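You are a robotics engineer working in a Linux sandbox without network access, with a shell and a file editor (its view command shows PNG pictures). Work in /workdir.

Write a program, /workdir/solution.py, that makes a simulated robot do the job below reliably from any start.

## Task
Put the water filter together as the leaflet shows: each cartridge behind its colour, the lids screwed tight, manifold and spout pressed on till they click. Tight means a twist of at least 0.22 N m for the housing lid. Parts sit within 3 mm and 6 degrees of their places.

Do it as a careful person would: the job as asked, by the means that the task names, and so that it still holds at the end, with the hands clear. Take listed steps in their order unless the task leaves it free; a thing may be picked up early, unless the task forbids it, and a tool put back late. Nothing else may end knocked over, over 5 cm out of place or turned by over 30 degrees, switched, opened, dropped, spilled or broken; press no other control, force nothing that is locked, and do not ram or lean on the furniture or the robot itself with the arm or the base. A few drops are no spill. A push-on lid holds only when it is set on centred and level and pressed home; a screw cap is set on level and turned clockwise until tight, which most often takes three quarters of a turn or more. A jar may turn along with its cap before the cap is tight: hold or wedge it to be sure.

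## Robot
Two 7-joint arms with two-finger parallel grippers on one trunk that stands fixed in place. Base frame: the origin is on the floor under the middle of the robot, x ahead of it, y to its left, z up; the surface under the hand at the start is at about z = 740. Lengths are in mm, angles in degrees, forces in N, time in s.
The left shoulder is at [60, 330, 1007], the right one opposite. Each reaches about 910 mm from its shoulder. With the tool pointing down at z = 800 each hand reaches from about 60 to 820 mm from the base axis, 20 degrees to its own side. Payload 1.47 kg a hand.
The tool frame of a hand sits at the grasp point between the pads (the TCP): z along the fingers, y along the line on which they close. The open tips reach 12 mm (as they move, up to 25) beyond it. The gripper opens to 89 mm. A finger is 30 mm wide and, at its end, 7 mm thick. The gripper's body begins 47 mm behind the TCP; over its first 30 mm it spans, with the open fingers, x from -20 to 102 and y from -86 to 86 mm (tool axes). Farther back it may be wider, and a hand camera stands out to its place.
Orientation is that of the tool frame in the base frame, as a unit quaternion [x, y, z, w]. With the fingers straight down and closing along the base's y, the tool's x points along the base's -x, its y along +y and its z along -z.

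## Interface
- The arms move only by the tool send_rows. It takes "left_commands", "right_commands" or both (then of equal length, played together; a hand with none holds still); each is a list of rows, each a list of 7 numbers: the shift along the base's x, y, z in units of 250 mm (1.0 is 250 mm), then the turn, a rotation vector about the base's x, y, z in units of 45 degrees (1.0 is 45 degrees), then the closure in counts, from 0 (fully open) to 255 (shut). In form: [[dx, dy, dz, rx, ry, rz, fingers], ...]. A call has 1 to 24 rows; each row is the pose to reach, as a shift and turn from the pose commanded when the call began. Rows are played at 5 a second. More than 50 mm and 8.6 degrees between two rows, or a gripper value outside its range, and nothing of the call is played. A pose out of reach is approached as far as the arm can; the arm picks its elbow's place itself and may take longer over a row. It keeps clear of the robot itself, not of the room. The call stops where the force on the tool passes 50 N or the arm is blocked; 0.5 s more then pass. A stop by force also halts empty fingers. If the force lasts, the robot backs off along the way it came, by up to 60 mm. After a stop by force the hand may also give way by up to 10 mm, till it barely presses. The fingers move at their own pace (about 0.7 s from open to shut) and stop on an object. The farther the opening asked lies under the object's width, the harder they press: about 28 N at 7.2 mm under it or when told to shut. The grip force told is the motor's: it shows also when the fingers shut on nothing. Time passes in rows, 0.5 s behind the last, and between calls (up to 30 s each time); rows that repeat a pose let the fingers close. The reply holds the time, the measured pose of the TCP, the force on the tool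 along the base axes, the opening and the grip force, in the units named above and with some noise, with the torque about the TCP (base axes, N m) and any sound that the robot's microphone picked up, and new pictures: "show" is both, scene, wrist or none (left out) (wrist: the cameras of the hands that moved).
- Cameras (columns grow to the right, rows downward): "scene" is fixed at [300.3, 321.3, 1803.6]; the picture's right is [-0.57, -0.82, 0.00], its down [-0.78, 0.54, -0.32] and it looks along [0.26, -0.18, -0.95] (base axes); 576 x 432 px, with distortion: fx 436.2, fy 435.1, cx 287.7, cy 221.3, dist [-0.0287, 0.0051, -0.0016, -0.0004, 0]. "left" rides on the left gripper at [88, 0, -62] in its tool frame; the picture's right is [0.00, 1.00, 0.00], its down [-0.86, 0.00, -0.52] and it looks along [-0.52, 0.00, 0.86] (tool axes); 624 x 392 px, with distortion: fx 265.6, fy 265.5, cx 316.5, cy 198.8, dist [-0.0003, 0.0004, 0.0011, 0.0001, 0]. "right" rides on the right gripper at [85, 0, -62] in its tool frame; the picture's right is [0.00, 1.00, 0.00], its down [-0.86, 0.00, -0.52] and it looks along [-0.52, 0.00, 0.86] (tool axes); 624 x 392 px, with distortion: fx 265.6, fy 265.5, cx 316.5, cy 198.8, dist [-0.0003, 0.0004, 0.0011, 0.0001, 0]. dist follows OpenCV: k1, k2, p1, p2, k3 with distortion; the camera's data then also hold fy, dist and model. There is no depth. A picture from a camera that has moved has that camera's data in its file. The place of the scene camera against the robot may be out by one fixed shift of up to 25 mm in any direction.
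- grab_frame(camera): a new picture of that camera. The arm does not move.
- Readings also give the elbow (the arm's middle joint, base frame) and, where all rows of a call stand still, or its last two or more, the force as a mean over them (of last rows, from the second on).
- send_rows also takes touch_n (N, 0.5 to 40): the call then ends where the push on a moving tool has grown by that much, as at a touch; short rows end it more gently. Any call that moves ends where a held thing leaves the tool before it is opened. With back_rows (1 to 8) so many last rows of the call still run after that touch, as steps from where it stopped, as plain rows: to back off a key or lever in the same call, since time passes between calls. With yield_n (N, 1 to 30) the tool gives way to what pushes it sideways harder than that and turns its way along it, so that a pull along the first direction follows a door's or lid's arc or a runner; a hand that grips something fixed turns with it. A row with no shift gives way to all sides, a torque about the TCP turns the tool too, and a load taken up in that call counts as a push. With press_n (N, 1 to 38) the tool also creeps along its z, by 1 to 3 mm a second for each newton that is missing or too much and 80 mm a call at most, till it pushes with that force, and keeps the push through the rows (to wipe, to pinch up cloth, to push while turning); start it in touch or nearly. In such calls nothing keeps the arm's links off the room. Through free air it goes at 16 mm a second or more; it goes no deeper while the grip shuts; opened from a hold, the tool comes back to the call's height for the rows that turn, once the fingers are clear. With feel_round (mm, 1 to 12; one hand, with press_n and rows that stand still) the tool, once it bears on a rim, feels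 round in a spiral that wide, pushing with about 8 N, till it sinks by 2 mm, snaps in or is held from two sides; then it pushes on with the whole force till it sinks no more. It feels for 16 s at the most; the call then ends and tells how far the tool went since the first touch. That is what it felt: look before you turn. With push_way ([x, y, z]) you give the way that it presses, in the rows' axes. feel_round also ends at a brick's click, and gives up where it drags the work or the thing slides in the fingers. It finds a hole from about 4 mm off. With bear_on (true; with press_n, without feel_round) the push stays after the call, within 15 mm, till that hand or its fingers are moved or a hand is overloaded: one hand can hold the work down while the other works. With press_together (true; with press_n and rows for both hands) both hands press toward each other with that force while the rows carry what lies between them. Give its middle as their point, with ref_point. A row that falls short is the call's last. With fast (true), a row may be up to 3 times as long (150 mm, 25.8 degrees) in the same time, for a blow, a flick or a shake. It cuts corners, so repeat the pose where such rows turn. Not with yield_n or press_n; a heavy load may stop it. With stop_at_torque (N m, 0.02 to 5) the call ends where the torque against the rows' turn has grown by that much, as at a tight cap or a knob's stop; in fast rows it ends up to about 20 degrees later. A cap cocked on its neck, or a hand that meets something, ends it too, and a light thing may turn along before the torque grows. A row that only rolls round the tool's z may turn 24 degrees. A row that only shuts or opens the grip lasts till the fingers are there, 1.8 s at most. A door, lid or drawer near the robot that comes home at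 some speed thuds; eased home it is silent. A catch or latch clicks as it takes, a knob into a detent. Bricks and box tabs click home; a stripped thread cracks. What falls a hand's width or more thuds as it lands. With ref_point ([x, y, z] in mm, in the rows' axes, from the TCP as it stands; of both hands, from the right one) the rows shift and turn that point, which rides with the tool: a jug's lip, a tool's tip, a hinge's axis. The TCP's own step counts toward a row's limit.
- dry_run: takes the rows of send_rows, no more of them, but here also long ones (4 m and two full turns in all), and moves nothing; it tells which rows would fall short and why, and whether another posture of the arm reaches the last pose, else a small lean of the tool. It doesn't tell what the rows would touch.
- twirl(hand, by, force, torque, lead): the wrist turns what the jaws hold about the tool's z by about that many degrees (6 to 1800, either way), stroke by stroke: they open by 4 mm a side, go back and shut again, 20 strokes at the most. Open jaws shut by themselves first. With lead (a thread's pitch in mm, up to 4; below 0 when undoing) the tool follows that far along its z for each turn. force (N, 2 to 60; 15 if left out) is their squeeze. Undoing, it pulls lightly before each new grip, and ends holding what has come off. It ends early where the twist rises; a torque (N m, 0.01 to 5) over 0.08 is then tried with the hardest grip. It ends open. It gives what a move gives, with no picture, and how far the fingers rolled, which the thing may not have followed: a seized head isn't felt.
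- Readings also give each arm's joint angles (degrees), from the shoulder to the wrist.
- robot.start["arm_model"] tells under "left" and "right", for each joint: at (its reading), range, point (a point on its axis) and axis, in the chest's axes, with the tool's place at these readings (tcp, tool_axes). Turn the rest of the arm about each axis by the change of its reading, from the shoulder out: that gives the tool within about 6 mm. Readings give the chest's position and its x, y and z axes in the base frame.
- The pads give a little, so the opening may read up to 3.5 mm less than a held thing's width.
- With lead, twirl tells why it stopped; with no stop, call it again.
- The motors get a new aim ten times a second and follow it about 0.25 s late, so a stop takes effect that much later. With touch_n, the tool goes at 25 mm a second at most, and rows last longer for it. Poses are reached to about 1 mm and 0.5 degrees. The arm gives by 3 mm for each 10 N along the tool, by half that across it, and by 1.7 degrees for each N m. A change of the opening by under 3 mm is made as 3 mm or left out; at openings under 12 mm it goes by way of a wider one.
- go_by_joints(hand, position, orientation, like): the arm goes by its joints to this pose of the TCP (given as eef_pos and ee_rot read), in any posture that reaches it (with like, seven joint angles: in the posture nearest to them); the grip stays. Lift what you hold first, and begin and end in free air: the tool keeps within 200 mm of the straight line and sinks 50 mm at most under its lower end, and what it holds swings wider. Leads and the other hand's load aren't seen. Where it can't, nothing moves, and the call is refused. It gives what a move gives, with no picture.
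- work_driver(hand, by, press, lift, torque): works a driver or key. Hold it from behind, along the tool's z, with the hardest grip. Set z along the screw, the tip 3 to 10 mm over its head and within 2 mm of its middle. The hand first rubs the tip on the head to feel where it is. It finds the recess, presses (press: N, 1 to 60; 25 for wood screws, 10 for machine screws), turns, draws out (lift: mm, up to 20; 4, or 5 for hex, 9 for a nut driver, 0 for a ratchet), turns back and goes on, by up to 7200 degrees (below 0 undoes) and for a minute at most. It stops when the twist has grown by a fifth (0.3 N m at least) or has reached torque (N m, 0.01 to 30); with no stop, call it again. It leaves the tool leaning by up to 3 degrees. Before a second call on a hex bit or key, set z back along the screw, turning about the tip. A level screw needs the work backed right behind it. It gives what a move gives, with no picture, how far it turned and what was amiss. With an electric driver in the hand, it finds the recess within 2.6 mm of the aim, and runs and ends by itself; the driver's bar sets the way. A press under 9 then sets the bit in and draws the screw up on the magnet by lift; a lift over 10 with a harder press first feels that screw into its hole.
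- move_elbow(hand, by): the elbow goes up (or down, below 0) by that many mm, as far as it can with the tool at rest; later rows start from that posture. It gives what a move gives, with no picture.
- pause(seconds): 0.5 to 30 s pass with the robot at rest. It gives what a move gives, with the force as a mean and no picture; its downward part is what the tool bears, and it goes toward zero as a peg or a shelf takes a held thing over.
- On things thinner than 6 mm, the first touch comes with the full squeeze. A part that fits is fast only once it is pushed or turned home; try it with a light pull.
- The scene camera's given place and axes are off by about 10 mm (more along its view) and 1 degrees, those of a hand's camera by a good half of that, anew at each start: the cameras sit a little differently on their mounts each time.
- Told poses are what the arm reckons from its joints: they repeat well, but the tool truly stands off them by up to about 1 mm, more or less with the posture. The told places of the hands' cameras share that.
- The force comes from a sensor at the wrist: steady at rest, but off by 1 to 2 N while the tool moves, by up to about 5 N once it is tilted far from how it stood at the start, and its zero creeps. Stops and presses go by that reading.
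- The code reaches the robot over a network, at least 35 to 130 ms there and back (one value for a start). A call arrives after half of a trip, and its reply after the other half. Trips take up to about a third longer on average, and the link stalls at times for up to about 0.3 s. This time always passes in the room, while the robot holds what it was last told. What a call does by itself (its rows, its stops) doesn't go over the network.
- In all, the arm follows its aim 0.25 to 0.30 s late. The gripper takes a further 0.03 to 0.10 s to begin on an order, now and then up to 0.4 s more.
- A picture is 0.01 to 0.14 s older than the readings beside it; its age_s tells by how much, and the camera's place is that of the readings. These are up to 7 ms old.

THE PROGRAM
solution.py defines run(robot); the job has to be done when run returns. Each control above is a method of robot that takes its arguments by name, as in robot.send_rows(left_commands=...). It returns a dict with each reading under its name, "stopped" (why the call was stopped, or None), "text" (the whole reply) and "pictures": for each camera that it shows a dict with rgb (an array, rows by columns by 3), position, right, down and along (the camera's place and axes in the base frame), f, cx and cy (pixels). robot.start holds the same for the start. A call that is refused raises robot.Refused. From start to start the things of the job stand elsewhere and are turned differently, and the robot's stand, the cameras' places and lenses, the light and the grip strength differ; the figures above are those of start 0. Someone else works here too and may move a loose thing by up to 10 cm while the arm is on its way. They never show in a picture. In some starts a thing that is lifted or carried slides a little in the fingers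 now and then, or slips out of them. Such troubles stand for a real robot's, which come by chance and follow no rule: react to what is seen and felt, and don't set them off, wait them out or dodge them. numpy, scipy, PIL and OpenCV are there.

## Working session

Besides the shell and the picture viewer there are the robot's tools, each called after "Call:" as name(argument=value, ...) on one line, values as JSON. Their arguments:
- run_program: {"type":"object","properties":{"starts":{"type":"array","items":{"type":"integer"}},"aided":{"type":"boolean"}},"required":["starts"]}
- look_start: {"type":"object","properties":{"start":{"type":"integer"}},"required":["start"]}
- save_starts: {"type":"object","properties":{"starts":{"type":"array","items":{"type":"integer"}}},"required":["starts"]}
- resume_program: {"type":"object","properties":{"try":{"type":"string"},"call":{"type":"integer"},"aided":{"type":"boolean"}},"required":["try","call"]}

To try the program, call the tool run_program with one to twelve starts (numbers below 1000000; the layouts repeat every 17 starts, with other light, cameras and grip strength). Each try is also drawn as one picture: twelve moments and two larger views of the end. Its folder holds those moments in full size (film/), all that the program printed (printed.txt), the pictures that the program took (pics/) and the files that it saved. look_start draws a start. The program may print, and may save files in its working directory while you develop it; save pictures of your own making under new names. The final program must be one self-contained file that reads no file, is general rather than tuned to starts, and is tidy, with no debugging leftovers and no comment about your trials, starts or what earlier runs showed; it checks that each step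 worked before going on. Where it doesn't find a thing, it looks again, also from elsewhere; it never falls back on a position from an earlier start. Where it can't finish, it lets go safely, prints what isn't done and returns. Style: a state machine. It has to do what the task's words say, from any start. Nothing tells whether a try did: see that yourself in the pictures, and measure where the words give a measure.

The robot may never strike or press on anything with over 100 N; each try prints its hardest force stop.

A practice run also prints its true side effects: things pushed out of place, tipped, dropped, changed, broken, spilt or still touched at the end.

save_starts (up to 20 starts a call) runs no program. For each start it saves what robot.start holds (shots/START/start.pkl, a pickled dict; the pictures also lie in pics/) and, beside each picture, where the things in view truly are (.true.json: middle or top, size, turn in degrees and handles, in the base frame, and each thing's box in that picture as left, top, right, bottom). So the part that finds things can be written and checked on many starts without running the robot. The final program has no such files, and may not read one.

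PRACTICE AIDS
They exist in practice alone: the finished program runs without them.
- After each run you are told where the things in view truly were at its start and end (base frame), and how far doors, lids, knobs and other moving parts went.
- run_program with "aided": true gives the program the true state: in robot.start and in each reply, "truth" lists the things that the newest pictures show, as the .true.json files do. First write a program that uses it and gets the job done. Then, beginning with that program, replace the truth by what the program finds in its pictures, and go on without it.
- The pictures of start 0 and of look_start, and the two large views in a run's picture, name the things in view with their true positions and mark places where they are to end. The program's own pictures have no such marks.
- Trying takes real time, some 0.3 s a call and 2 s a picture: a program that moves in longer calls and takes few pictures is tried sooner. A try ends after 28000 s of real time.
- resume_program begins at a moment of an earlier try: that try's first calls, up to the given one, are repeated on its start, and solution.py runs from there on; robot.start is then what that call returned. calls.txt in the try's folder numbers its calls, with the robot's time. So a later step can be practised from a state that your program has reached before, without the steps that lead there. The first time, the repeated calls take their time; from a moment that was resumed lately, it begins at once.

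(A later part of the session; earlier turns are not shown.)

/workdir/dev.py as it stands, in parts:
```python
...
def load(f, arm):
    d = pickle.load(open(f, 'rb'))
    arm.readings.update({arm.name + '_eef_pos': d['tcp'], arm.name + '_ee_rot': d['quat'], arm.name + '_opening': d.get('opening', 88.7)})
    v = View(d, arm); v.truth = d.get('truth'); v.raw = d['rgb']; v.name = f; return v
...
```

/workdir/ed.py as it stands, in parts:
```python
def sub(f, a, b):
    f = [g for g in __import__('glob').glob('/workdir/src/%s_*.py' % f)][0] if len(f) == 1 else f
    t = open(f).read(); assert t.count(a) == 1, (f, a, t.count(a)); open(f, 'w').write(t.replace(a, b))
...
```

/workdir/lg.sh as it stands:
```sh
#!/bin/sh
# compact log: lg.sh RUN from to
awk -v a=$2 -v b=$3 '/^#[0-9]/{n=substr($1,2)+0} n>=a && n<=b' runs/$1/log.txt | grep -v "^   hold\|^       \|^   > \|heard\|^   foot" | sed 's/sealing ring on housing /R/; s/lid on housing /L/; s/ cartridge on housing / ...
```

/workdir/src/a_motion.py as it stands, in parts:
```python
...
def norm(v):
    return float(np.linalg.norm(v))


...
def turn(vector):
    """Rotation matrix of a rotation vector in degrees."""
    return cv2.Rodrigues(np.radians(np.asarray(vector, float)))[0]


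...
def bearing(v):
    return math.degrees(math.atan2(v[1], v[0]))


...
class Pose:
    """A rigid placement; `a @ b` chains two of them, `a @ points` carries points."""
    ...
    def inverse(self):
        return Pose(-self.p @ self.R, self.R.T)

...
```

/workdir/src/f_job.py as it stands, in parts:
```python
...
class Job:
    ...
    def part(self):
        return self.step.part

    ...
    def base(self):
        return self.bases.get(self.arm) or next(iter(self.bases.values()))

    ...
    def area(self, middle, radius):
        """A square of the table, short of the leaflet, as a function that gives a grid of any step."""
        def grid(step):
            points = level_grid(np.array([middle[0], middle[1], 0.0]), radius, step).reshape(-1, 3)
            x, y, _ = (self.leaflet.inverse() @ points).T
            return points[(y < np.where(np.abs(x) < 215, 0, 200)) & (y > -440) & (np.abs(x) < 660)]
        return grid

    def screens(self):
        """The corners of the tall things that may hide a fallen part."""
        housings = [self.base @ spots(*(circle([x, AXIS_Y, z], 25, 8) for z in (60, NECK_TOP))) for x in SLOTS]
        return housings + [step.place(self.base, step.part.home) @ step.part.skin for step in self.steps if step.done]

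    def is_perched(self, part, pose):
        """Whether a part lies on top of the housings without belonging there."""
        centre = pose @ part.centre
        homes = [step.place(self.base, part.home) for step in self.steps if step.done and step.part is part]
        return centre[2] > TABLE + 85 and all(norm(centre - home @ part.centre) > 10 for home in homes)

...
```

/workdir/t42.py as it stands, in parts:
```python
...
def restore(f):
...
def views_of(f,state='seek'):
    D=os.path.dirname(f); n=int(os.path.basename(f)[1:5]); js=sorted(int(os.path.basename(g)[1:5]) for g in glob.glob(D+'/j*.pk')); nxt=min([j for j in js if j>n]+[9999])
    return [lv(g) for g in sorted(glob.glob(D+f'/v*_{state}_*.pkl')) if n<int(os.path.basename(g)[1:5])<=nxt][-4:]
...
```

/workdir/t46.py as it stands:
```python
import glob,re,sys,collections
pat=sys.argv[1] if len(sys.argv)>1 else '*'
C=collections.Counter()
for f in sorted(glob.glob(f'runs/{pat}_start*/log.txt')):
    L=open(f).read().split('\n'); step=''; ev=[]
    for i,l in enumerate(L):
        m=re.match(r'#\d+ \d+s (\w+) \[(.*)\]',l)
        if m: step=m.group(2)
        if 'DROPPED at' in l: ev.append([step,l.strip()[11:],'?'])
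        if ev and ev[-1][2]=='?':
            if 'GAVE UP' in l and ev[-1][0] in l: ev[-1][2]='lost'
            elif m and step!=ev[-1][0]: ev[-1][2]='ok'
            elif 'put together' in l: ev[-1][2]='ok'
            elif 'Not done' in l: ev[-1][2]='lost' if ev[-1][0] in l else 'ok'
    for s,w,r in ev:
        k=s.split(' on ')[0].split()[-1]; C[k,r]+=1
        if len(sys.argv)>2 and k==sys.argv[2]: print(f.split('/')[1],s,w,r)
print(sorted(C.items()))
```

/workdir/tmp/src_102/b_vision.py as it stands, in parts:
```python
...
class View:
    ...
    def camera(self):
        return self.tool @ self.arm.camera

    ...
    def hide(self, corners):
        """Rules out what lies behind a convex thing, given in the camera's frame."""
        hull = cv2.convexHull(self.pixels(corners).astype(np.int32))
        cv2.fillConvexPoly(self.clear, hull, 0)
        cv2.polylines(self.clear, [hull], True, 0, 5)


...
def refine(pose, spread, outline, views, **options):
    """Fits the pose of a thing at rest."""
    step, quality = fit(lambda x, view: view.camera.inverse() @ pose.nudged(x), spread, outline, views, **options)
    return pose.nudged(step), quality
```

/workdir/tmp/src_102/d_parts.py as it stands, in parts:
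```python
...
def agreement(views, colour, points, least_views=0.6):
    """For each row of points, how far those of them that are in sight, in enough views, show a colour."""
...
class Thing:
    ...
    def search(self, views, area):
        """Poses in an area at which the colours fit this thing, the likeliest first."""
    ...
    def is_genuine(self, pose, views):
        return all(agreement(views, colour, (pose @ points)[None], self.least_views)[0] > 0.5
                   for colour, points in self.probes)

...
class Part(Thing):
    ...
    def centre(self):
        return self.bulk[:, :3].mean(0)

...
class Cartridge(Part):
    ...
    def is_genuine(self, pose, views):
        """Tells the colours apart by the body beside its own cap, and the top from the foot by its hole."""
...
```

Call:
run_program(starts=[83,84,85,86,87,88,89,90,91,92], aided=true)

```text
start 83: the program ran to its end; ended at 2349 s after 978 calls; force stops 0; side effects: none; picture: runs/104_start83/film.png
truly, at the start (base frame, mm): water filter base middle [561.0, 197.0, 817.0], turned -93.0 degrees; sediment cartridge middle [627.0, 541.0, 796.0], turned -81.0 degrees; sealing ring middle [513.0, 658.0, 753.0], turned 134.0 degrees; carbon cartridge middle [629.0, 443.0, 796.0], turned 92.0 degrees; sealing ring middle [499.0, 500.0, 755.0], turned 13.0 degrees; mineral cartridge middle [645.0, 593.0, 796.0], turned -90.0 degrees; sealing ring middle [432.0, 353.0, 742.0], turned 158.0 degrees; housing lid middle [536.0, -13.0, 772.0], turned 121.0 degrees; housing lid middle [510.0, -110.0, 772.0], turned -90.0 degrees; housing lid middle [534.0, -198.0, 772.0], turned 127.0 degrees; pipe manifold middle [600.0, -110.0, 767.0], turned -90.0 degrees; swivel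 spout middle [675.0, -106.0, 795.0], turned -180.0 degrees; filter lid tray middle [585.0, -110.0, 758.0], turned -90.0 degrees; cartridge tray middle [585.0, 510.0, 748.0], turned -90.0 degrees
truly, at the end (base frame, mm): water filter base middle [559.0, 197.0, 817.0], turned -93.0 degrees; sediment cartridge middle [572.0, 301.0, 820.0], turned 1.0 degrees; sealing ring middle [565.0, 133.0, 837.0], turned 34.0 degrees; carbon cartridge middle [568.0, 217.0, 820.0], turned 105.0 degrees; sealing ring middle [569.0, 217.0, 837.0], turned -69.0 degrees; mineral cartridge middle [565.0, 133.0, 820.0], turned -159.0 degrees; sealing ring middle [572.0, 302.0, 837.0], turned 133.0 degrees; housing lid middle [565.0, 132.0, 866.0], turned -102.0 degrees; housing lid middle [573.0, 302.0, 866.0], turned 130.0 degrees; housing lid middle [569.0, 217.0, 866.0], turned 118.0 degrees; pipe manifold middle [600.0, -110.0, 767.0], turned -90.0 degrees; swivel spout middle [675.0, -106.0, 795.0], turned -180.0 degrees; cartridge tray middle [585.0, 510.0, 748.0], turned -90.0 degrees

start 84: the program ran to its end; ended at 2484 s after 958 calls; force stops 0; side effects: none; picture: runs/104_start84/film.png
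truly, at the start (base frame, mm): water filter base middle [497.0, 112.0, 817.0], turned -90.0 degrees; sediment cartridge middle [595.0, 410.0, 796.0], turned -90.0 degrees; sealing ring middle [490.0, 570.0, 751.0], turned -61.0 degrees; carbon cartridge middle [614.0, 305.0, 796.0], turned 123.0 degrees; sealing ring middle [444.0, 413.0, 754.0], turned -129.0 degrees; mineral cartridge middle [614.0, 461.0, 796.0], turned -96.0 degrees; sealing ring middle [623.0, 180.0, 742.0], turned 117.0 degrees; housing lid middle [455.0, -105.0, 772.0], turned -92.0 degrees; housing lid middle [453.0, -188.0, 772.0], turned -92.0 degrees; housing lid middle [451.0, -271.0, 772.0], turned -92.0 degrees; pipe manifold middle [543.0, -191.0, 767.0], turned -92.0 degrees; swivel spout middle [618.0, -189.0, 795.0], turned 179.0 degrees; filter lid tray middle [528.0, -190.0, 758.0], turned -92.0 degrees; cartridge tray middle [535.0, 410.0, 748.0], turned -90.0 degrees
truly, at the end (base frame, mm): water filter base middle [495.0, 113.0, 817.0], turned -90.0 degrees; sediment cartridge middle [504.0, 220.0, 820.0], turned -131.0 degrees; sealing ring middle [503.0, 219.0, 837.0], turned -114.0 degrees; carbon cartridge middle [504.0, 133.0, 820.0], turned 37.0 degrees; sealing ring middle [504.0, 49.0, 837.0], turned 74.0 degrees; mineral cartridge middle [504.0, 48.0, 820.0], turned -41.0 degrees; sealing ring middle [504.0, 134.0, 837.0], turned -83.0 degrees; housing lid middle [504.0, 48.0, 866.0], turned 5.0 degrees; housing lid middle [504.0, 218.0, 866.0], turned 132.0 degrees; housing lid middle [504.0, 133.0, 866.0], turned -98.0 degrees; pipe manifold middle [543.0, -191.0, 767.0], turned -92.0 degrees; swivel spout middle [618.0, -189.0, 795.0], turned 179.0 degrees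; cartridge tray middle [535.0, 410.0, 748.0], turned -90.0 degrees

start 85: the program ran to its end; ended at 3000 s after 1172 calls; force stops 0; side effects: none; picture: runs/104_start85/film.png
truly, at the start (base frame, mm): water filter base middle [575.0, 155.0, 817.0], turned -92.0 degrees; sediment cartridge middle [714.0, 459.0, 796.0], turned 179.0 degrees; sealing ring middle [535.0, 516.0, 753.0], turned -47.0 degrees; carbon cartridge middle [695.0, 377.0, 796.0], turned -90.0 degrees; sealing ring middle [491.0, 352.0, 754.0], turned 102.0 degrees; mineral cartridge middle [698.0, 625.0, 790.0], turned -11.0 degrees; sealing ring middle [600.0, 359.0, 753.0], turned -48.0 degrees; housing lid middle [560.0, -77.0, 772.0], turned -90.0 degrees; housing lid middle [560.0, -160.0, 772.0], turned -90.0 degrees; housing lid middle [560.0, -243.0, 772.0], turned -90.0 degrees; pipe manifold middle [650.0, -160.0, 767.0], turned -90.0 degrees; swivel spout middle [725.0, -156.0, 795.0], turned -180.0 degrees; cartridge tray middle [635.0, 460.0, 748.0], turned -90.0 degrees; filter lid tray middle [635.0, -160.0, 758.0], turned -90.0 degrees
truly, at the end (base frame, mm): water filter base middle [576.0, 161.0, 817.0], turned -92.0 degrees; sediment cartridge middle [589.0, 265.0, 820.0], turned -111.0 degrees; sealing ring middle [585.0, 181.0, 837.0], turned -115.0 degrees; carbon cartridge middle [586.0, 181.0, 820.0], turned -32.0 degrees; sealing ring middle [589.0, 266.0, 837.0], turned 45.0 degrees; mineral cartridge middle [582.0, 97.0, 820.0], turned -77.0 degrees; sealing ring middle [583.0, 96.0, 837.0], turned -66.0 degrees; housing lid middle [702.0, 399.0, 774.0], turned 6.0 degrees; housing lid middle [589.0, 266.0, 866.0],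 turned 92.0 degrees; housing lid middle [586.0, 181.0, 866.0], turned -59.0 degrees; pipe manifold middle [650.0, -160.0, 767.0], turned -90.0 degrees; swivel spout middle [725.0, -156.0, 795.0], turned -180.0 degrees; cartridge tray middle [635.0, 460.0, 748.0], turned -90.0 degrees

start 86: the program ran to its end; ended at 2319 s after 1019 calls; force stops 1, the hardest at 50 N; side effects: none; picture: runs/104_start86/film.png
truly, at the start (base frame, mm): water filter base middle [570.0, -1.0, 817.0], turned -82.0 degrees; sediment cartridge middle [645.0, 310.0, 796.0], turned -90.0 degrees; sealing ring middle [442.0, 142.0, 742.0], turned 10.0 degrees; carbon cartridge middle [645.0, 227.0, 796.0], turned -90.0 degrees; sealing ring middle [714.0, 402.0, 758.0], turned -147.0 degrees; mineral cartridge middle [645.0, 393.0, 796.0], turned -90.0 degrees; sealing ring middle [617.0, 479.0, 742.0], turned 16.0 degrees; housing lid middle [483.0, -229.0, 772.0], turned -88.0 degrees; housing lid middle [486.0, -312.0, 772.0], turned -88.0 degrees; housing lid middle [489.0, -395.0, 772.0], turned -88.0 degrees; pipe manifold middle [576.0, -308.0, 767.0], turned -88.0 degrees; swivel spout middle [651.0, -301.0, 795.0], turned -178.0 degrees
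truly, at the end (base frame, mm): water filter base middle [571.0, -1.0, 817.0], turned -81.0 degrees; sediment cartridge middle [564.0, 104.0, 820.0], turned -86.0 degrees; sealing ring middle [589.0, -64.0, 837.0], turned -61.0 degrees; carbon cartridge middle [578.0, 20.0, 820.0], turned 114.0 degrees; sealing ring middle [577.0, 20.0, 837.0], turned 114.0 degrees; mineral cartridge middle [588.0, -64.0, 820.0], turned 74.0 degrees; sealing ring middle [563.0, 104.0, 837.0], turned -27.0 degrees; housing lid middle [577.0, 20.0, 866.0], turned -77.0 degrees; housing lid middle [589.0, -64.0, 866.0], turned -179.0 degrees; housing lid middle [564.0, 104.0, 866.0], turned 129.0 degrees; pipe manifold middle [576.0, -308.0, 767.0], turned -88.0 degrees; swivel spout middle [651.0, -301.0, 795.0], turned -177.0 degrees; filter lid tray middle [561.0, -309.0, 758.0], turned -88.0 degrees

start 87: the program ran to its end; ended at 3988 s after 1483 calls; force stops 0; side effects: none; picture: runs/104_start87/film.png
truly, at the start (base frame, mm): water filter base middle [499.0, 55.0, 817.0], turned -91.0 degrees; sediment cartridge middle [595.0, 360.0, 796.0], turned -90.0 degrees; sealing ring middle [660.0, 496.0, 753.0], turned -169.0 degrees; carbon cartridge middle [605.0, 295.0, 796.0], turned 25.0 degrees; sealing ring middle [393.0, 414.0, 755.0], turned -104.0 degrees; mineral cartridge middle [595.0, 443.0, 796.0], turned -90.0 degrees; sealing ring middle [630.0, 213.0, 753.0], turned 170.0 degrees; housing lid middle [460.0, -177.0, 772.0], turned -90.0 degrees; housing lid middle [460.0, -260.0, 772.0], turned -90.0 degrees; housing lid middle [474.0, -354.0, 772.0], turned 149.0 degrees; pipe manifold middle [550.0, -260.0, 767.0], turned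 -90.0 degrees; swivel spout middle [625.0, -256.0, 795.0], turned -180.0 degrees; cartridge tray middle [535.0, 360.0, 748.0], turned -90.0 degrees; filter lid tray middle [535.0, -260.0, 758.0], turned -90.0 degrees; water filter leaflet middle [798.0, 73.0, 873.0], turned -87.0 degrees
truly, at the end (base frame, mm): water filter base middle [500.0, 53.0, 817.0], turned -92.0 degrees; sediment cartridge middle [676.0, 73.0, 758.0], turned 8.0 degrees; sealing ring middle [507.0, -12.0, 837.0], turned 48.0 degrees; carbon cartridge middle [511.0, 73.0, 820.0], turned -80.0 degrees; sealing ring middle [513.0, 157.0, 837.0], turned -152.0 degrees; mineral cartridge middle [507.0, -11.0, 820.0], turned 124.0 degrees; sealing ring middle [510.0, 73.0, 837.0], turned 46.0 degrees; housing lid middle [507.0, -12.0, 866.0], turned -62.0 degrees; housing lid middle [510.0, 73.0, 866.0], turned -165.0 degrees; housing lid middle [513.0, 158.0, 866.0], turned -1.0 degrees; pipe manifold middle [550.0, -260.0, 767.0], turned -90.0 degrees; swivel spout middle [625.0, -256.0, 795.0], turned -180.0 degrees; cartridge tray middle [535.0, 360.0, 748.0], turned -90.0 degrees

start 88: the program ran to its end; ended at 2133 s after 931 calls; force stops 0; side effects: none; picture: runs/104_start88/film.png
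truly, at the start (base frame, mm): water filter base middle [572.0, 159.0, 817.0], turned -94.0 degrees; sediment cartridge middle [632.0, 481.0, 796.0], turned -70.0 degrees; sealing ring middle [636.0, 635.0, 742.0], turned 162.0 degrees; carbon cartridge middle [628.0, 365.0, 796.0], turned 31.0 degrees; sealing ring middle [763.0, 517.0, 742.0], turned -46.0 degrees; mineral cartridge middle [645.0, 543.0, 796.0], turned -90.0 degrees; sealing ring middle [501.0, 584.0, 758.0], turned -178.0 degrees; housing lid middle [489.0, -89.0, 772.0], turned 84.0 degrees; housing lid middle [507.0, -166.0, 772.0], turned -89.0 degrees; housing lid middle [508.0, -249.0, 772.0], turned -89.0 degrees; pipe manifold middle [597.0, -164.0, 767.0], turned -89.0 degrees; swivel spout middle [672.0, -159.0, 795.0], turned -179.0 degrees; filter lid tray middle [582.0, -165.0, 758.0], turned -89.0 degrees
truly, at the end (base frame, mm): water filter base middle [569.0, 161.0, 817.0], turned -94.0 degrees; sediment cartridge middle [585.0, 265.0, 820.0], turned -166.0 degrees; sealing ring middle [579.0, 179.0, 837.0], turned 124.0 degrees; carbon cartridge middle [580.0, 180.0, 820.0], turned 26.0 degrees; sealing ring middle [572.0, 96.0, 837.0], turned 173.0 degrees; mineral cartridge middle [574.0, 96.0, 820.0], turned -83.0 degrees; sealing ring middle [585.0, 264.0, 837.0], turned 35.0 degrees; housing lid middle [573.0, 95.0, 866.0], turned 63.0 degrees; housing lid middle [586.0, 265.0, 866.0], turned 58.0 degrees; housing lid middle [579.0, 180.0, 866.0], turned 117.0 degrees; pipe manifold middle [597.0, -164.0, 767.0], turned -89.0 degrees; swivel spout middle [672.0, -159.0, 795.0], turned -179.0 degrees; cartridge tray middle [585.0, 460.0, 748.0], turned -90.0 degrees

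start 89: the program ran to its end; ended at 2302 s after 1013 calls; force stops 0; side effects: none; picture: runs/104_start89/film.png
truly, at the start (base frame, mm): water filter base middle [574.0, 50.0, 817.0], turned -97.0 degrees; sediment cartridge middle [629.0, 342.0, 796.0], turned -115.0 degrees; sealing ring middle [544.0, 525.0, 742.0], turned -15.0 degrees; carbon cartridge middle [642.0, 247.0, 796.0], turned 162.0 degrees; sealing ring middle [429.0, 348.0, 757.0], turned -29.0 degrees; mineral cartridge middle [630.0, 438.0, 796.0], turned -91.0 degrees; sealing ring middle [734.0, 340.0, 742.0], turned 173.0 degrees; housing lid middle [506.0, -179.0, 772.0], turned -91.0 degrees; housing lid middle [504.0, -262.0, 772.0], turned -91.0 degrees; housing lid middle [503.0, -345.0, 772.0], turned -91.0 degrees; pipe manifold middle [594.0, -264.0, 767.0], turned -91.0 degrees; swivel spout middle [669.0, -262.0, 795.0], turned 179.0 degrees; cartridge tray middle [568.0, 357.0, 748.0], turned -91.0 degrees; filter lid tray middle [579.0, -263.0, 758.0], turned -91.0 degrees
truly, at the end (base frame, mm): water filter base middle [573.0, 50.0, 817.0], turned -97.0 degrees; sediment cartridge middle [594.0, 154.0, 820.0], turned 130.0 degrees; sealing ring middle [574.0, -17.0, 837.0], turned -69.0 degrees; carbon cartridge middle [585.0, 69.0, 820.0], turned 144.0 degrees; sealing ring middle [593.0, 154.0, 837.0], turned -93.0 degrees; mineral cartridge middle [574.0, -16.0, 820.0], turned -133.0 degrees; sealing ring middle [585.0, 70.0, 837.0], turned 23.0 degrees; housing lid middle [574.0, -16.0, 866.0], turned 156.0 degrees; housing lid middle [594.0, 153.0, 866.0], turned -32.0 degrees; housing lid middle [584.0, 69.0, 866.0], turned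 -108.0 degrees; pipe manifold middle [594.0, -264.0, 767.0], turned -91.0 degrees; swivel spout middle [669.0, -261.0, 795.0], turned 179.0 degrees; cartridge tray middle [568.0, 357.0, 748.0], turned -91.0 degrees

start 90: the program ran to its end; ended at 2473 s after 1069 calls; force stops 0; side effects: none; picture: runs/104_start90/film.png
truly, at the start (base frame, mm): water filter base middle [557.0, 190.0, 817.0], turned -88.0 degrees; sediment cartridge middle [649.0, 499.0, 796.0], turned -135.0 degrees; sealing ring middle [574.0, 603.0, 753.0], turned 101.0 degrees; carbon cartridge middle [645.0, 427.0, 796.0], turned -90.0 degrees; sealing ring middle [433.0, 354.0, 751.0], turned 50.0 degrees; mineral cartridge middle [645.0, 593.0, 796.0], turned -90.0 degrees; sealing ring middle [519.0, 692.0, 742.0], turned -172.0 degrees; housing lid middle [511.0, -8.0, 772.0], turned -20.0 degrees; housing lid middle [510.0, -110.0, 772.0], turned -90.0 degrees; housing lid middle [495.0, -212.0, 772.0], turned 2.0 degrees; pipe manifold middle [600.0, -110.0, 767.0], turned -90.0 degrees; swivel spout middle [675.0, -106.0, 795.0], turned -180.0 degrees; cartridge tray middle [585.0, 510.0, 748.0], turned -90.0 degrees; filter lid tray middle [585.0, -110.0, 758.0], turned -90.0 degrees
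truly, at the end (base frame, mm): water filter base middle [556.0, 191.0, 817.0], turned -88.0 degrees; sediment cartridge middle [561.0, 296.0, 820.0], turned -133.0 degrees; sealing ring middle [564.0, 212.0, 837.0], turned -62.0 degrees; carbon cartridge middle [563.0, 211.0, 820.0], turned 26.0 degrees; sealing ring middle [568.0, 126.0, 837.0], turned -158.0 degrees; mineral cartridge middle [567.0, 125.0, 820.0], turned -10.0 degrees; sealing ring middle [561.0, 296.0, 837.0], turned 136.0 degrees; housing lid middle [567.0, 126.0, 866.0], turned 42.0 degrees; housing lid middle [561.0, 296.0, 866.0], turned 124.0 degrees; housing lid middle [564.0, 211.0, 866.0], turned -164.0 degrees; pipe manifold middle [600.0, -110.0, 767.0], turned -90.0 degrees; swivel spout middle [675.0, -106.0, 795.0], turned -180.0 degrees; cartridge tray middle [585.0, 510.0, 748.0], turned -90.0 degrees

start 91: the program ran to its end; ended at 3403 s after 1331 calls; force stops 0; side effects: none; picture: runs/104_start91/film.png
truly, at the start (base frame, mm): water filter base middle [452.0, 198.0, 817.0], turned -91.0 degrees; sediment cartridge middle [545.0, 510.0, 796.0], turned -90.0 degrees; sealing ring middle [472.0, 658.0, 753.0], turned 77.0 degrees; carbon cartridge middle [563.0, 410.0, 796.0], turned 134.0 degrees; sealing ring middle [340.0, 274.0, 742.0], turned 12.0 degrees; mineral cartridge middle [545.0, 593.0, 796.0], turned -90.0 degrees; sealing ring middle [487.0, 420.0, 748.0], turned 75.0 degrees; housing lid middle [437.0, -30.0, 772.0], turned -115.0 degrees; housing lid middle [410.0, -110.0, 772.0], turned -90.0 degrees; housing lid middle [410.0, -193.0, 772.0], turned -90.0 degrees; pipe manifold middle [500.0, -110.0, 767.0], turned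 -90.0 degrees; swivel spout middle [575.0, -106.0, 795.0], turned -180.0 degrees; cartridge tray middle [485.0, 510.0, 748.0], turned -90.0 degrees; filter lid tray middle [485.0, -110.0, 758.0], turned -90.0 degrees
truly, at the end (base frame, mm): water filter base middle [451.0, 198.0, 817.0], turned -93.0 degrees; sediment cartridge middle [644.0, 185.0, 758.0], turned 173.0 degrees; sealing ring middle [456.0, 134.0, 837.0], turned 21.0 degrees; carbon cartridge middle [460.0, 219.0, 820.0], turned 134.0 degrees; sealing ring middle [464.0, 303.0, 837.0], turned 11.0 degrees; mineral cartridge middle [457.0, 132.0, 820.0], turned 86.0 degrees; sealing ring middle [462.0, 218.0, 837.0], turned -10.0 degrees; housing lid middle [457.0, 133.0, 866.0], turned 15.0 degrees; housing lid middle [461.0, 218.0, 866.0], turned 113.0 degrees; housing lid middle [465.0, 303.0, 866.0], turned 121.0 degrees; pipe manifold middle [500.0, -110.0, 767.0], turned -90.0 degrees; swivel spout middle [575.0, -106.0, 795.0], turned -180.0 degrees; cartridge tray middle [488.0, 513.0, 748.0], turned -92.0 degrees

start 92: the program ran to its end; ended at 2941 s after 1161 calls; force stops 0; side effects: none; picture: runs/104_start92/film.png
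truly, at the start (base frame, mm): water filter base middle [576.0, 38.0, 817.0], turned -91.0 degrees; sediment cartridge middle [645.0, 360.0, 796.0], turned -90.0 degrees; sealing ring middle [434.0, 292.0, 752.0], turned 74.0 degrees; carbon cartridge middle [662.0, 253.0, 796.0], turned 45.0 degrees; sealing ring middle [477.0, 441.0, 754.0], turned 48.0 degrees; mineral cartridge middle [646.0, 413.0, 796.0], turned 18.0 degrees; sealing ring middle [724.0, 355.0, 757.0], turned -155.0 degrees; housing lid middle [513.0, -163.0, 772.0], turned -63.0 degrees; housing lid middle [510.0, -260.0, 772.0], turned -90.0 degrees; housing lid middle [510.0, -343.0, 772.0], turned -90.0 degrees; pipe manifold middle [600.0, -260.0, 767.0], turned -90.0 degrees; swivel spout middle [675.0, -256.0, 795.0], turned -180.0 degrees; filter lid tray middle [585.0, -260.0, 758.0], turned -90.0 degrees; cartridge tray middle [585.0, 360.0, 748.0], turned -90.0 degrees; water filter leaflet middle [846.0, 22.0, 873.0], turned -87.0 degrees
truly, at the end (base frame, mm): water filter base middle [575.0, 39.0, 817.0], turned -90.0 degrees; sediment cartridge middle [584.0, 143.0, 820.0], turned -12.0 degrees; sealing ring middle [585.0, 59.0, 837.0], turned 11.0 degrees; carbon cartridge middle [585.0, 58.0, 820.0], turned 19.0 degrees; sealing ring middle [586.0, 143.0, 837.0], turned -23.0 degrees; mineral cartridge middle [584.0, -28.0, 820.0], turned -27.0 degrees; sealing ring middle [584.0, -26.0, 837.0], turned 68.0 degrees; housing lid middle [585.0, 59.0, 866.0], turned -46.0 degrees; housing lid middle [585.0, 144.0, 866.0], turned 115.0 degrees; housing lid middle [584.0, -26.0, 866.0], turned -59.0 degrees; pipe manifold middle [601.0, -260.0, 767.0], turned -91.0 degrees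; swivel spout middle [472.0, -170.0, 758.0], turned -91.0 degrees; cartridge tray middle [585.0, 360.0, 748.0], turned -90.0 degrees
```

```bash
cd /workdir && python t46.py 104; for s in 85 87 91; do echo == $s; grep -n "GAVE UP" runs/104_start$s/log.txt; done; grep -n "stopped" runs/104_start86/log.txt | grep -v twirl | cut -c1-200; echo; ./lg.sh 104_start87 40 330 | cut -c1-260 | head -50
```

```text
[(('cartridge', 'lost'), 2), (('cartridge', 'ok'), 28), (('lid', 'lost'), 1), (('lid', 'ok'), 29), (('ring', 'ok'), 30)]
== 85
374:   GAVE UP lid on housing 3
== 87
82:   GAVE UP white cartridge on housing 1
== 91
73:   GAVE UP white cartridge on housing 1
72:   #296 send_rows stopped: stopped in row 4 (left hand): the held thing left the tool; the commanded pose is now the measured one 
85:   #323 send_rows stopped: stopped in row 9 (left hand): the held thing left the tool; the commanded pose is now the measured one 
99:       347 [731.3, 63.5, 798.5] [0.1, -1.0, 1.2] 0.0 [15.4, 48.5, 8.5, 81.4, -14.6, 30.9, -76.0] yaw 72.9 [ -5.9 -19.4   0. ] [0.13, 0.01, 0.05] stopped in row 22 (left hand): the force on the to
100:       348 [730.0, 63.6, 798.7] [0.2, -0.2, 1.2] 0.0 [15.0, 48.4, 9.0, 81.4, -14.2, 31.3, -76.3] yaw 73.0 [ -6.1 -19.    0. ] [0.08, -0.01, 0.03] stopped in row 3 (left hand): the force on the too
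101:       349 [730.5, 63.5, 798.4] [0.2, -0.5, 1.2] 0.0 [15.1, 48.5, 8.9, 81.3, -14.3, 31.2, -76.2] yaw 72.9 [ -6.1 -19.1   0. ] [0.08, 0.0, 0.03] stopped in row 4 (left hand): the force on the too
275:   #885 send_rows stopped: stopped in row 1 (left hand): the arm was blocked; the commanded pose is now the measured one 


#42 84s pick [white C1] | tool [594.5 358.6 839.8] lean [ 0. -0. 0.] twist 42 opening 36.0 held [-0.7 0. 94.2]
#55 100s align [white C1] | DROPPED at [594.6 157.2 959.9] 6 12 | TROUBLE it slipped out of the fingers left [594.6 157.3 959.9] 0.0
#58 105s recover [white C1]
#60 109s seek [white C1] | loose [([401.0, 324.0, 812.0], 128, 'err [-302.5 249.5 23.4] tilt 127.6/90')]
#68 123s find [white C1] | TROUBLE it is not where it was seen left [310.9 386.8 932. ] 88.7
#79 178s recover [white C1]
#81 189s find [white C1] | left [594.6 358.7 746. ] err [-76.4 261.7 38. ] tilt 0.0/90
#81 189s sweep [white C1] | TROUBLE it is nowhere to be seen right [ 549.6 -280.4 1070. ] 88.7
#105 270s recover [white C1]
#107 303s seek [white C1] | loose []
#115 319s find [white C1] | right [594.6 358.7 746. ] err [-76.4 261.7 38. ] tilt 0.0/90
#115 319s sweep [white C1] | #133 posture right [98.1, -38.9, -72.2, 101.8, -36.8, 91.7, -90.9] | TROUBLE it is nowhere to be seen right [ 599.2 -280.3 1070.2] 88.7
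#142 434s recover [white C1]
#144 468s seek [white C1] | loose []
#165 506s find [white C1] | left [594.6 358.7 746. ] err [-76.4 261.7 38. ] tilt 0.0/90
#165 506s sweep [white C1] | #169 posture left [75.3, -29.6, -79.5, 99.2, -29.2, 87.4, -129.3] | TROUBLE it is nowhere to be seen right [ 574.9 -279.7 1070. ] 88.7
#187 612s recover [white C1]
#189 645s seek [white C1] | loose [([392.0, 240.0, 820.0], 130, 'err [-304.9 171.4 29.9] tilt 130.0/90')]
#200 668s find [white C1] | TROUBLE it is not where it was seen left [320.7 321.8 939.6] 88.7
#209 720s recover [white C1]
#211 742s find [white C1] | left [594.6 358.7 746. ] err [-76.4 261.7 38. ] tilt 0.0/90
#211 742s sweep [white C1] | #215 posture left [87.8, -41.6, -80.1, 92.7, -41.2, 94.8, -122.3]
#224 771s find [white C1] | TROUBLE it is not where it was seen right [476.3 -65.9 951.8] 88.7
#233 822s recover [white C1]
#235 855s find [white C1] | right [594.6 358.7 746. ] err [-76.4 261.7 38. ] tilt 0.0/90
#235 855s sweep [white C1]
#250 886s find [white C1] | #252 posture right [100.5, -43.6, -70.7, 101.4, -41.0, 94.5, -87.8] | TROUBLE it is not where it was seen right [ 473.2 -118.8 946.6] 88.7
#261 940s recover [white C1]
#263 974s find [white C1] | right [594.6 358.7 746. ] err [-76.4 261.7 38. ] tilt 0.0/90
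#263 974s sweep [white C1] | TROUBLE it is nowhere to be seen right [ 549.6 -280.7 1070.5] 88.7
#288 1054s recover [white C1]
#290 1087s seek [white C1] | loose []
#298 1103s find [white C1] | right [594.6 358.7 746. ] err [-76.4 261.7 38. ] tilt 0.0/90
#298 1103s sweep [white C1] | #314 posture right [98.3, -39.6, -71.9, 101.8, -37.3, 91.9, -90.3] | TROUBLE it is nowhere to be seen right [ 599.4 -280.3 1070.3] 88.7
#323 1214s finish [white C1] | GAVE UP white C1
#324 1247s find [black C2] | left [604.7 293.6 746. ] err [-0.3 -1.4 0. ] tilt 0.0/0
#326 1251s pick [black C2] | tool [604.4 293.5 839.8] lean [ 0. -0. 0.] twist 34 opening 36.5 held [-0.4 0. 93.9]
```

```bash
cd /workdir && ./lg.sh 104_start91 40 130 | cut -c1-220 | head -16; echo; ./lg.sh 104_start85 900 1200 | cut -c1-220 | head -40; ls runs/104_start87/pics | grep png | sed -n 20,32p | tr '\n' ' '; ls runs/104_start91/pics | grep png | sed -n 20,32p | tr '\n' ' '
```

```text
#41 85s pick [white C1] | tool [544.7 509.6 839.8] lean [ 0. -0. 0.] twist 40 opening 36.3 held [-0.5 0. 93.4]
#52 98s align [white C1] | DROPPED at [520.3 303.1 959.3] 7 12 | TROUBLE it slipped out of the fingers left [520.4 303.1 959.3] 0.0
#55 104s recover [white C1]
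#57 107s seek [white C1] | loose []
#65 121s find [white C1] | left [545.1 510.1 746. ] err [-98.9 325.1 38. ] tilt 0.0/90
#65 121s sweep [white C1] | #80 posture right [85.0, -19.7, -73.3, 103.7, -18.8, 82.5, -104.6] | TROUBLE it is nowhere to be seen right [ 574.4 -279.7 1070. ] 88.9
#89 231s recover [white C1]
#91 257s seek [white C1] | loose []
#102 280s find [white C1] | left [545.1 510.1 746. ] err [-98.9 325.1 38. ] tilt 0.0/90
#102 280s sweep [white C1] | TROUBLE it is nowhere to be seen right [ 550.3 -280. 1070.5] 88.9
#124 384s recover [white C1]
#126 415s seek [white C1] | loose [([606.0, 330.0, 840.0], 123, 'err [-11.5 178. 55.5] tilt 122.5/90')]


#902 2187s recover [L3]
#904 2191s find [L3] | #912 posture left [65.8, 30.4, -81.0, 100.3, 30.9, 76.7, 81.3] | left [586.6 260.1 877.4] err [ -0.2 0.4 -15.1] tilt 179.4/0
#913 2211s pick [L3] | TROUBLE something came up with it left [579.5 251. 903.1] 72.3
#928 2258s recover [L3]
#932 2264s find [L3] | left [587.3 261.4 877.4] err [ 0.3 -0.2 -15.1] tilt 179.1/0
#940 2280s pick [L3] | TROUBLE something came up with it left [588. 250.7 902.3] 71.9
#955 2328s recover [L3]
#957 2331s find [L3] | left [586.6 262.4 877.1] err [ 0.4 -0.2 -15.4] tilt 178.1/0
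#965 2348s pick [L3] | TROUBLE something came up with it left [614.2 280. 898.7] 71.9
#980 2395s recover [L3]
#982 2398s find [L3] | left [587.1 262.5 877.4] err [ -0. -0.1 -15.1] tilt 179.1/0
#990 2415s pick [L3] | TROUBLE it is not where it was seen left [583.6 273.2 917.5] 88.8
#994 2445s recover [L3]
#996 2448s find [L3] | left [587.1 262.4 877.3] err [ 0.4 0. -15.2] tilt 178.6/0
#1004 2466s pick [L3] | TROUBLE something came up with it left [609.1 315.8 895.6] 71.6
#1019 2514s recover [L3]
#1021 2517s find [L3] | left [587.4 263.2 877.5] err [ -0.4 0.2 -15. ] tilt 179.5/0
#1029 2534s pick [L3] | TROUBLE something came up with it left [533.3 257.1 896.8] 71.9
#1043 2577s recover [L3] | #1046 posture left [92.5, -28.8, -74.2, 102.7, -27.7, 86.3, -97.8]
#1047 2588s find [L3] | left [587.4 263.2 877.3] err [ -0.7 -0.3 -15.2] tilt 179.0/0
#1055 2604s pick [L3] | TROUBLE something came up with it left [589.5 252.6 904.8] 72.9
#1070 2651s recover [L3]
#1072 2655s find [L3] | left [587.7 264.9 877.5] err [ 0. -0.2 -15. ] tilt 179.3/0
#1080 2672s pick [L3]
#1080 2672s drag [L3] | TROUBLE there is no way to grip it left [577.4 333.1 993. ] 88.8
#1080 2672s recover [L3]
#1085 2711s find [L3] | left [588.2 264.7 877.3] err [ 0.1 0.1 -15.2] tilt 179.3/0
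#1093 2726s pick [L3] | TROUBLE it is not where it was seen left [587.3 275.5 917.8] 88.8
#1097 2758s recover [L3]
#1099 2761s find [L3] | left [587.9 264.7 877.4] err [ -0.1 -0. -15.1] tilt 179.3/0
#1107 2779s pick [L3] | TROUBLE something came up with it left [593.6 322.8 895. ] 72.9
#1122 2824s recover [L3]
#1124 2828s find [L3] | left [588.1 264.9 877.5] err [ -0.5 0.2 -15. ] tilt 179.0/0
#1132 2845s pick [L3]
#1132 2845s drag [L3] | TROUBLE there is no way to grip it left [594.6 335.2 993.8] 88.8
#1132 2845s recover [L3]
#1137 2883s find [L3] | left [588.2 265.1 877.5] err [ -0.6 0.2 -15. ] tilt 179.4/0
#1145 2899s pick [L3] | TROUBLE something came up with it left [613.6 273.4 900.6] 72.3
#1159 2942s recover [L3]
058_left.png 079_left.png 082_left.png 084_left.png 087_left.png 093_left.png 096_left.png 098_left.png 1004_right.png 1006_right.png 1018_right.png 101_left.png 1020_right.png 058_left.png 076_left.png 079_left.png 081_left.png 084_left.png 088_left.png 090_left.png 093_left.png 095_left.png 097_left.png 1009_left.png 100_left.png 1011_left.png 
```

```bash
cd /workdir && python - <<'E'
import glob,pickle,numpy as np,cv2
ims=[]
for s in (87,91):
    for f in sorted(glob.glob(f'runs/104_start{s}/v*_seek_white.pkl'))[:4:1]:
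        d=pickle.load(open(f,'rb')); im=cv2.resize(np.ascontiguousarray(d['rgb'][...,::-1]),None,fx=.75,fy=.75); cv2.putText(im,f[9:23],(5,15),0,.5,(0,255,255),1); ims.append(im)
cv2.imwrite('tmp/a.png',np.vstack([np.hstack(ims[i:i+4]) for i in (0,4)]))
E
./lg.sh 104_start86 870 895 | cut -c1-260; python - <<'E'
import glob,pickle
last=None
for f in sorted(glob.glob('/workdir/runs/104_start92/v*.pkl')):
    d=pickle.load(open(f,'rb'))
    for t in d['truth'] or []:
        if 'spout' in t['name']:
            c=[round(x/5)*5 for x in t['centre']]
            if c!=last: print(f[-30:],t['centre'])
            last=c
E
```

```text
#881 1903s align [L3]
#881 1903s put_down [L3] | #885 send_rows stopped: stopped in row 1 (left hand): the arm was blocked; the commanded pose is now the meas
#886 1915s find [L3] | left [650.9 306.6 774.9] err [-0.7 0.1 0.8] tilt 90.2/90
start92/v0003_survey_white.pkl [675.0, -256.0, 795.0]
104_start92/v0961_find_lid.pkl [480.0, -168.0, 758.0]
104_start92/v1009_find_lid.pkl [480.0, -167.0, 758.0]
104_start92/v1036_find_lid.pkl [473.0, -170.0, 758.0]
104_start92/v1123_find_lid.pkl [472.0, -170.0, 758.0]
```

View /workdir/tmp/a.png

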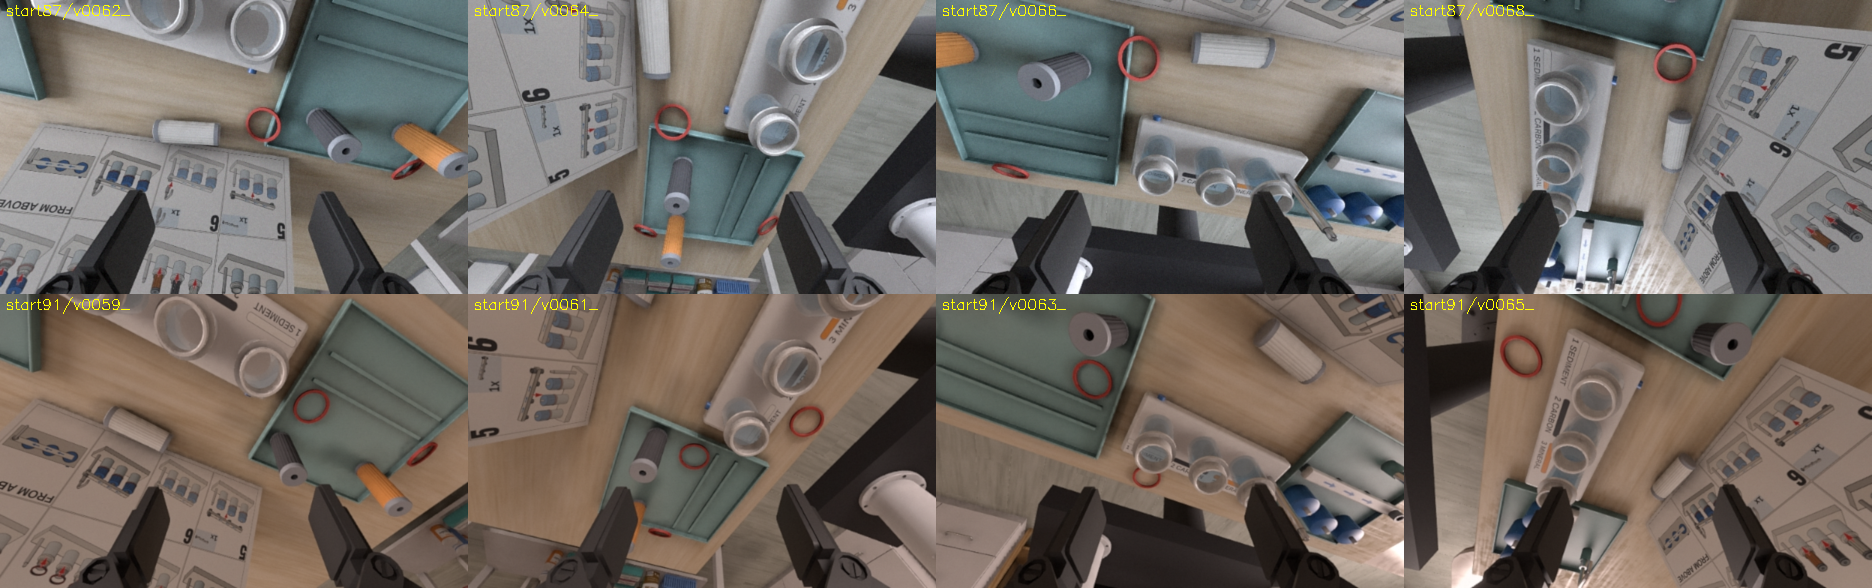

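```bash
cd /workdir && cat t42.py | head -40; ./lg.sh 104_start92 880 965 | cut -c1-250; grep -l spout /dev/null; python - <<'E'
import glob,pickle
for f in sorted(glob.glob('/workdir/runs/104_start92/v09[0-6]*.pkl')):
    d=pickle.load(open(f,'rb'))
    print(f[-22:], [t['centre'] for t in d['truth'] or [] if 'spout' in t['name']], end='; ')
E
```

```text
# perched search on saved seeks
import sys, types
from multiprocessing import Pool
from dev import *
import src.f_job as J
KEY={'white cartridge': 'sediment', 'black cartridge': 'carbon', 'orange cartridge': 'mineral', 'lid': 'housing lid'}
C={'Cartridge':[0,0,50],'Ring':[0,0,0],'Lid':[0,0,26.5],'Manifold':[0,0,21],'Spout':[33,0,49.3]}
def restore(f):
    d=pickle.load(open(f,'rb')); job=Job(types.SimpleNamespace(start=d['readings'])); A={'left':job.left,'right':job.right}
    for n,(c,w,wd) in d['arms'].items(): A[n].camera,A[n].white,A[n].width=c,w,wd
    job.arm=A[d['arm']]; job.bases={A[n]:b for n,b in d['bases'].items()}; job.trays={A[n]:b for n,b in d['trays'].items()}
    for p in job.loose: job.loose[p]=d['loose'][p.name]
    job.held,job.chosen,job.leaflet=d['held'],d['chosen'],d['leaflet']
    for s in job.steps: s.done=d['dones'].get(str(s),False)
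    job.step=[s for s in job.steps if str(s)==d['stepid']][0]
    return job
def views_of(f,state='seek'):
    D=os.path.dirname(f); n=int(os.path.basename(f)[1:5]); js=sorted(int(os.path.basename(g)[1:5]) for g in glob.glob(D+'/j*.pk')); nxt=min([j for j in js if j>n]+[9999])
    return [lv(g) for g in sorted(glob.glob(D+f'/v*_{state}_*.pkl')) if n<int(os.path.basename(g)[1:5])<=nxt][-4:]
def one(f):
    try: job=restore(f); vs=views_of(f)
    except Exception as e: return None
    if len(vs)<4: return None
    job.arm=job.left if vs[0].arm.name=='left' else job.right
    part=job.part; t0=time.time(); point=np.mean([v.tool.p for v in vs],0)
    r=job.perched(part,vs,job.area(point,250),())
    T={tuple(t['centre']):t for v in vs for t in v.truth or [] if KEY.get(part.name,part.name) in t['name']}
    homes=[s.place(job.base,part.home)@np.array(C[type(part).__name__],float) for s in job.steps if s.done and s.part is part]
    hi=[t for t in T.values() if t['centre'][2]>825 and all(norm(h-t['centre'])>4 for h in homes)]
    s=''
    if r:
        c=r[0]@np.array(C[type(part).__name__],float); t=min(T.values(),key=lambda t:norm(c-t['centre'])); q=part.fallen_aspects()[0].refine(r[0],vs,(1,)*6)[1]
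        s=f"FOUND {c.round()} err {(c-t['centre']).round(1)} tilt {r[0].tilt:.0f}/{t['tilt']} q {q:.2f}"
    return f[5:-8],part.name,s,[((job.base.inverse()@t['centre']).round().tolist(),t['tilt']) for t in hi],round(time.time()-t0,1)
if __name__=='__main__':
    fs=sorted(f for p in sys.argv[1:] for f in glob.glob(f'runs/{p}*/j*_seek.pk'))
    with Pool(2) as p: R=[r for r in p.map(one,fs,1) if r]
    print(len(R),collections.Counter(r[1] for r in R),'max time',max(r[4] for r in R))
    for r in R:
        if r[2] or r[3]: print(*r)

#882 2176s find [L3] | right [ 687.2 -259.4 797.4] err [ 0. -1. 1.1] tilt 156.6/157
#890 2193s pick [L3]
#890 2193s drag [L3] | TROUBLE there is no way to grip it right [ 663. -313.7 915.8] 88.8
#890 2193s recover [L3]
#895 2220s find [L3] | right [ 687.5 -259.5 797.2] err [-0. -0.9 0.9] tilt 156.5/157
#903 2239s pick [L3]
#903 2239s drag [L3] | TROUBLE there is no way to grip it right [ 660.3 -313.3 915.9] 88.8
#903 2239s recover [L3]
#908 2266s find [L3] | right [ 687.8 -259.8 797.1] err [ 0.1 -1.1 0.9] tilt 156.4/157
#916 2283s pick [L3]
#916 2283s drag [L3]
#927 2320s find [L3] | right [ 689.3 -211.1 793. ] err [-0.1 -0.4 0.8] tilt 147.1/147
#936 2341s pick [L3] | tool [ 689.4 -213.6 782.6] lean [-47.7 -5.5 0. ] twist 94 opening 55.9 held [-5.4 0. -8.9]
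#950 2375s align [L3]
#950 2375s put_down [L3]
#956 2387s find [L3] | right [ 560.4 -184.4 793.1] err [ 0. -0.9 0.9] tilt 146.8/147
t92/v0901_find_lid.pkl [[674.0, -256.0, 795.0]]; t92/v0903_find_lid.pkl [[674.0, -256.0, 795.0]]; t92/v0910_find_lid.pkl [[674.0, -256.0, 795.0]]; t92/v0912_find_lid.pkl [[674.0, -256.0, 795.0]]; t92/v0914_find_lid.pkl [[674.0, -256.0, 795.0]]; t92/v0916_find_lid.pkl [[674.0, -256.0, 795.0]]; t92/v0930_find_lid.pkl [[674.0, -256.0, 795.0]]; t92/v0932_find_lid.pkl [[674.0, -256.0, 795.0]]; t92/v0934_find_lid.pkl [[674.0, -256.0, 795.0]]; t92/v0936_find_lid.pkl [[674.0, -256.0, 795.0]]; t92/v0940_pick_lid.pkl [[674.0, -256.0, 795.0]]; t92/v0961_find_lid.pkl [[480.0, -168.0, 758.0]]; t92/v0963_find_lid.pkl [[480.0, -168.0, 758.0]]; t92/v0965_find_lid.pkl [[480.0, -168.0, 758.0]]; t92/v0967_find_lid.pkl [[480.0, -168.0, 758.0]]; 
```

```bash
cd /workdir && python - <<'E'
from ed import sub
sub('src/f_job.py', '''        return centre[2] > TABLE + 85 and all(norm(centre - home @ part.centre) > 10 for home in homes)''',
'''        return centre[2] > TABLE + 85 and all(norm(centre - home @ part.centre) > 9 + part.height / 3 for home in homes)''')
E
cat > t47.py <<'E'
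from t42 import *
for f in sys.argv[1:]:
    job=restore(f); vs=views_of(f); job.arm=job.left if vs[0].arm.name=='left' else job.right; part=job.part
    t=[t for v in vs for t in v.truth if 'sediment' in t['name']][0]; c=np.array(t['centre'])
    print(f,c,'leaflet frame',job.leaflet.inverse()@c)
    for view, screen in itertools.product(vs, job.screens()): view.hide(view.camera.inverse() @ screen)
    A=part.fallen
    best=max((A.refine(Pose(c-R@(Z*50),R),vs) for R in [turn(Z*y)@turn(Y*90) for y in range(0,360,15)]),key=lambda r:r[1])
    print(' best',best[0]@(Z*50),best[0].R[:,2],best[1],[A.is_genuine(best[0]@tw,vs) for tw in A.twins])
    R=turn(Z*bearing(best[0].R[:,2]))@turn(Y*90); p=Pose(c-R@(Z*50),R)
    print(' probes',[(k,round(float(agreement(vs,k,(p@pts)[None])[0]),2)) for k,pts in A.probes])
    g=A.search(vs,job.area(np.mean([v.tool.p for v in vs],0),250))
    print(' guesses',len(g),[(i,round(norm(q@(Z*50)-c))) for i,q in enumerate(g) if norm(q@(Z*50)-c)<25][:10])
    print(collections.Counter(tuple(((job.base.inverse()@(q@(Z*50)))[:2]//60*60).tolist()) for q in g).most_common(14))
E
python t47.py runs/104_start87/j0060_seek.pk runs/104_start91/j0057_seek.pk
```

```text
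runs/104_start87/j0060_seek.pk [671.  97. 758.] leaflet frame [-31.73748243 -32.41288795  18.        ]
 best [669.85778607  95.76080159 758.3312775 ] [ 0.15696034 -0.98750717 -0.01389367] 0.811965811965812 [True, False]
 probes [('white', 1.0), ('white', 1.0), ('not white', 0.51), ('white', 1.0)]
 guesses 150 []
[((-240.0, -120.0), 15), ((-300.0, -120.0), 14), ((-60.0, 0.0), 12), ((60.0, 0.0), 12), ((60.0, -120.0), 10), ((-180.0, -60.0), 10), ((-360.0, -120.0), 10), ((0.0, -60.0), 9), ((-120.0, 0.0), 9), ((-180.0, 0.0), 7), ((0.0, 0.0), 6), ((120.0, -120.0), 5), ((-300.0, -180.0), 5), ((-60.0, -60.0), 4)]
runs/104_start91/j0057_seek.pk [644. 185. 758.] leaflet frame [ 44.23922113 -33.36673261  18.        ]
 best [644.76360306 185.45482859 758.05080629] [-0.10712509 -0.9942265  -0.00615423] 0.848780487804878 [True, False]
 probes [('white', 1.0), ('white', 1.0), ('not white', 0.53), ('white', 1.0)]
 guesses 150 []
[((60.0, 0.0), 22), ((60.0, -60.0), 21), ((-120.0, 0.0), 17), ((0.0, 0.0), 17), ((-60.0, 0.0), 11), ((-240.0, -180.0), 11), ((0.0, -60.0), 10), ((-120.0, -60.0), 10), ((-180.0, -60.0), 7), ((-60.0, -60.0), 7), ((-180.0, 0.0), 4), ((120.0, -60.0), 2), ((-180.0, -120.0), 2), ((-240.0, 60.0), 2)]
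```

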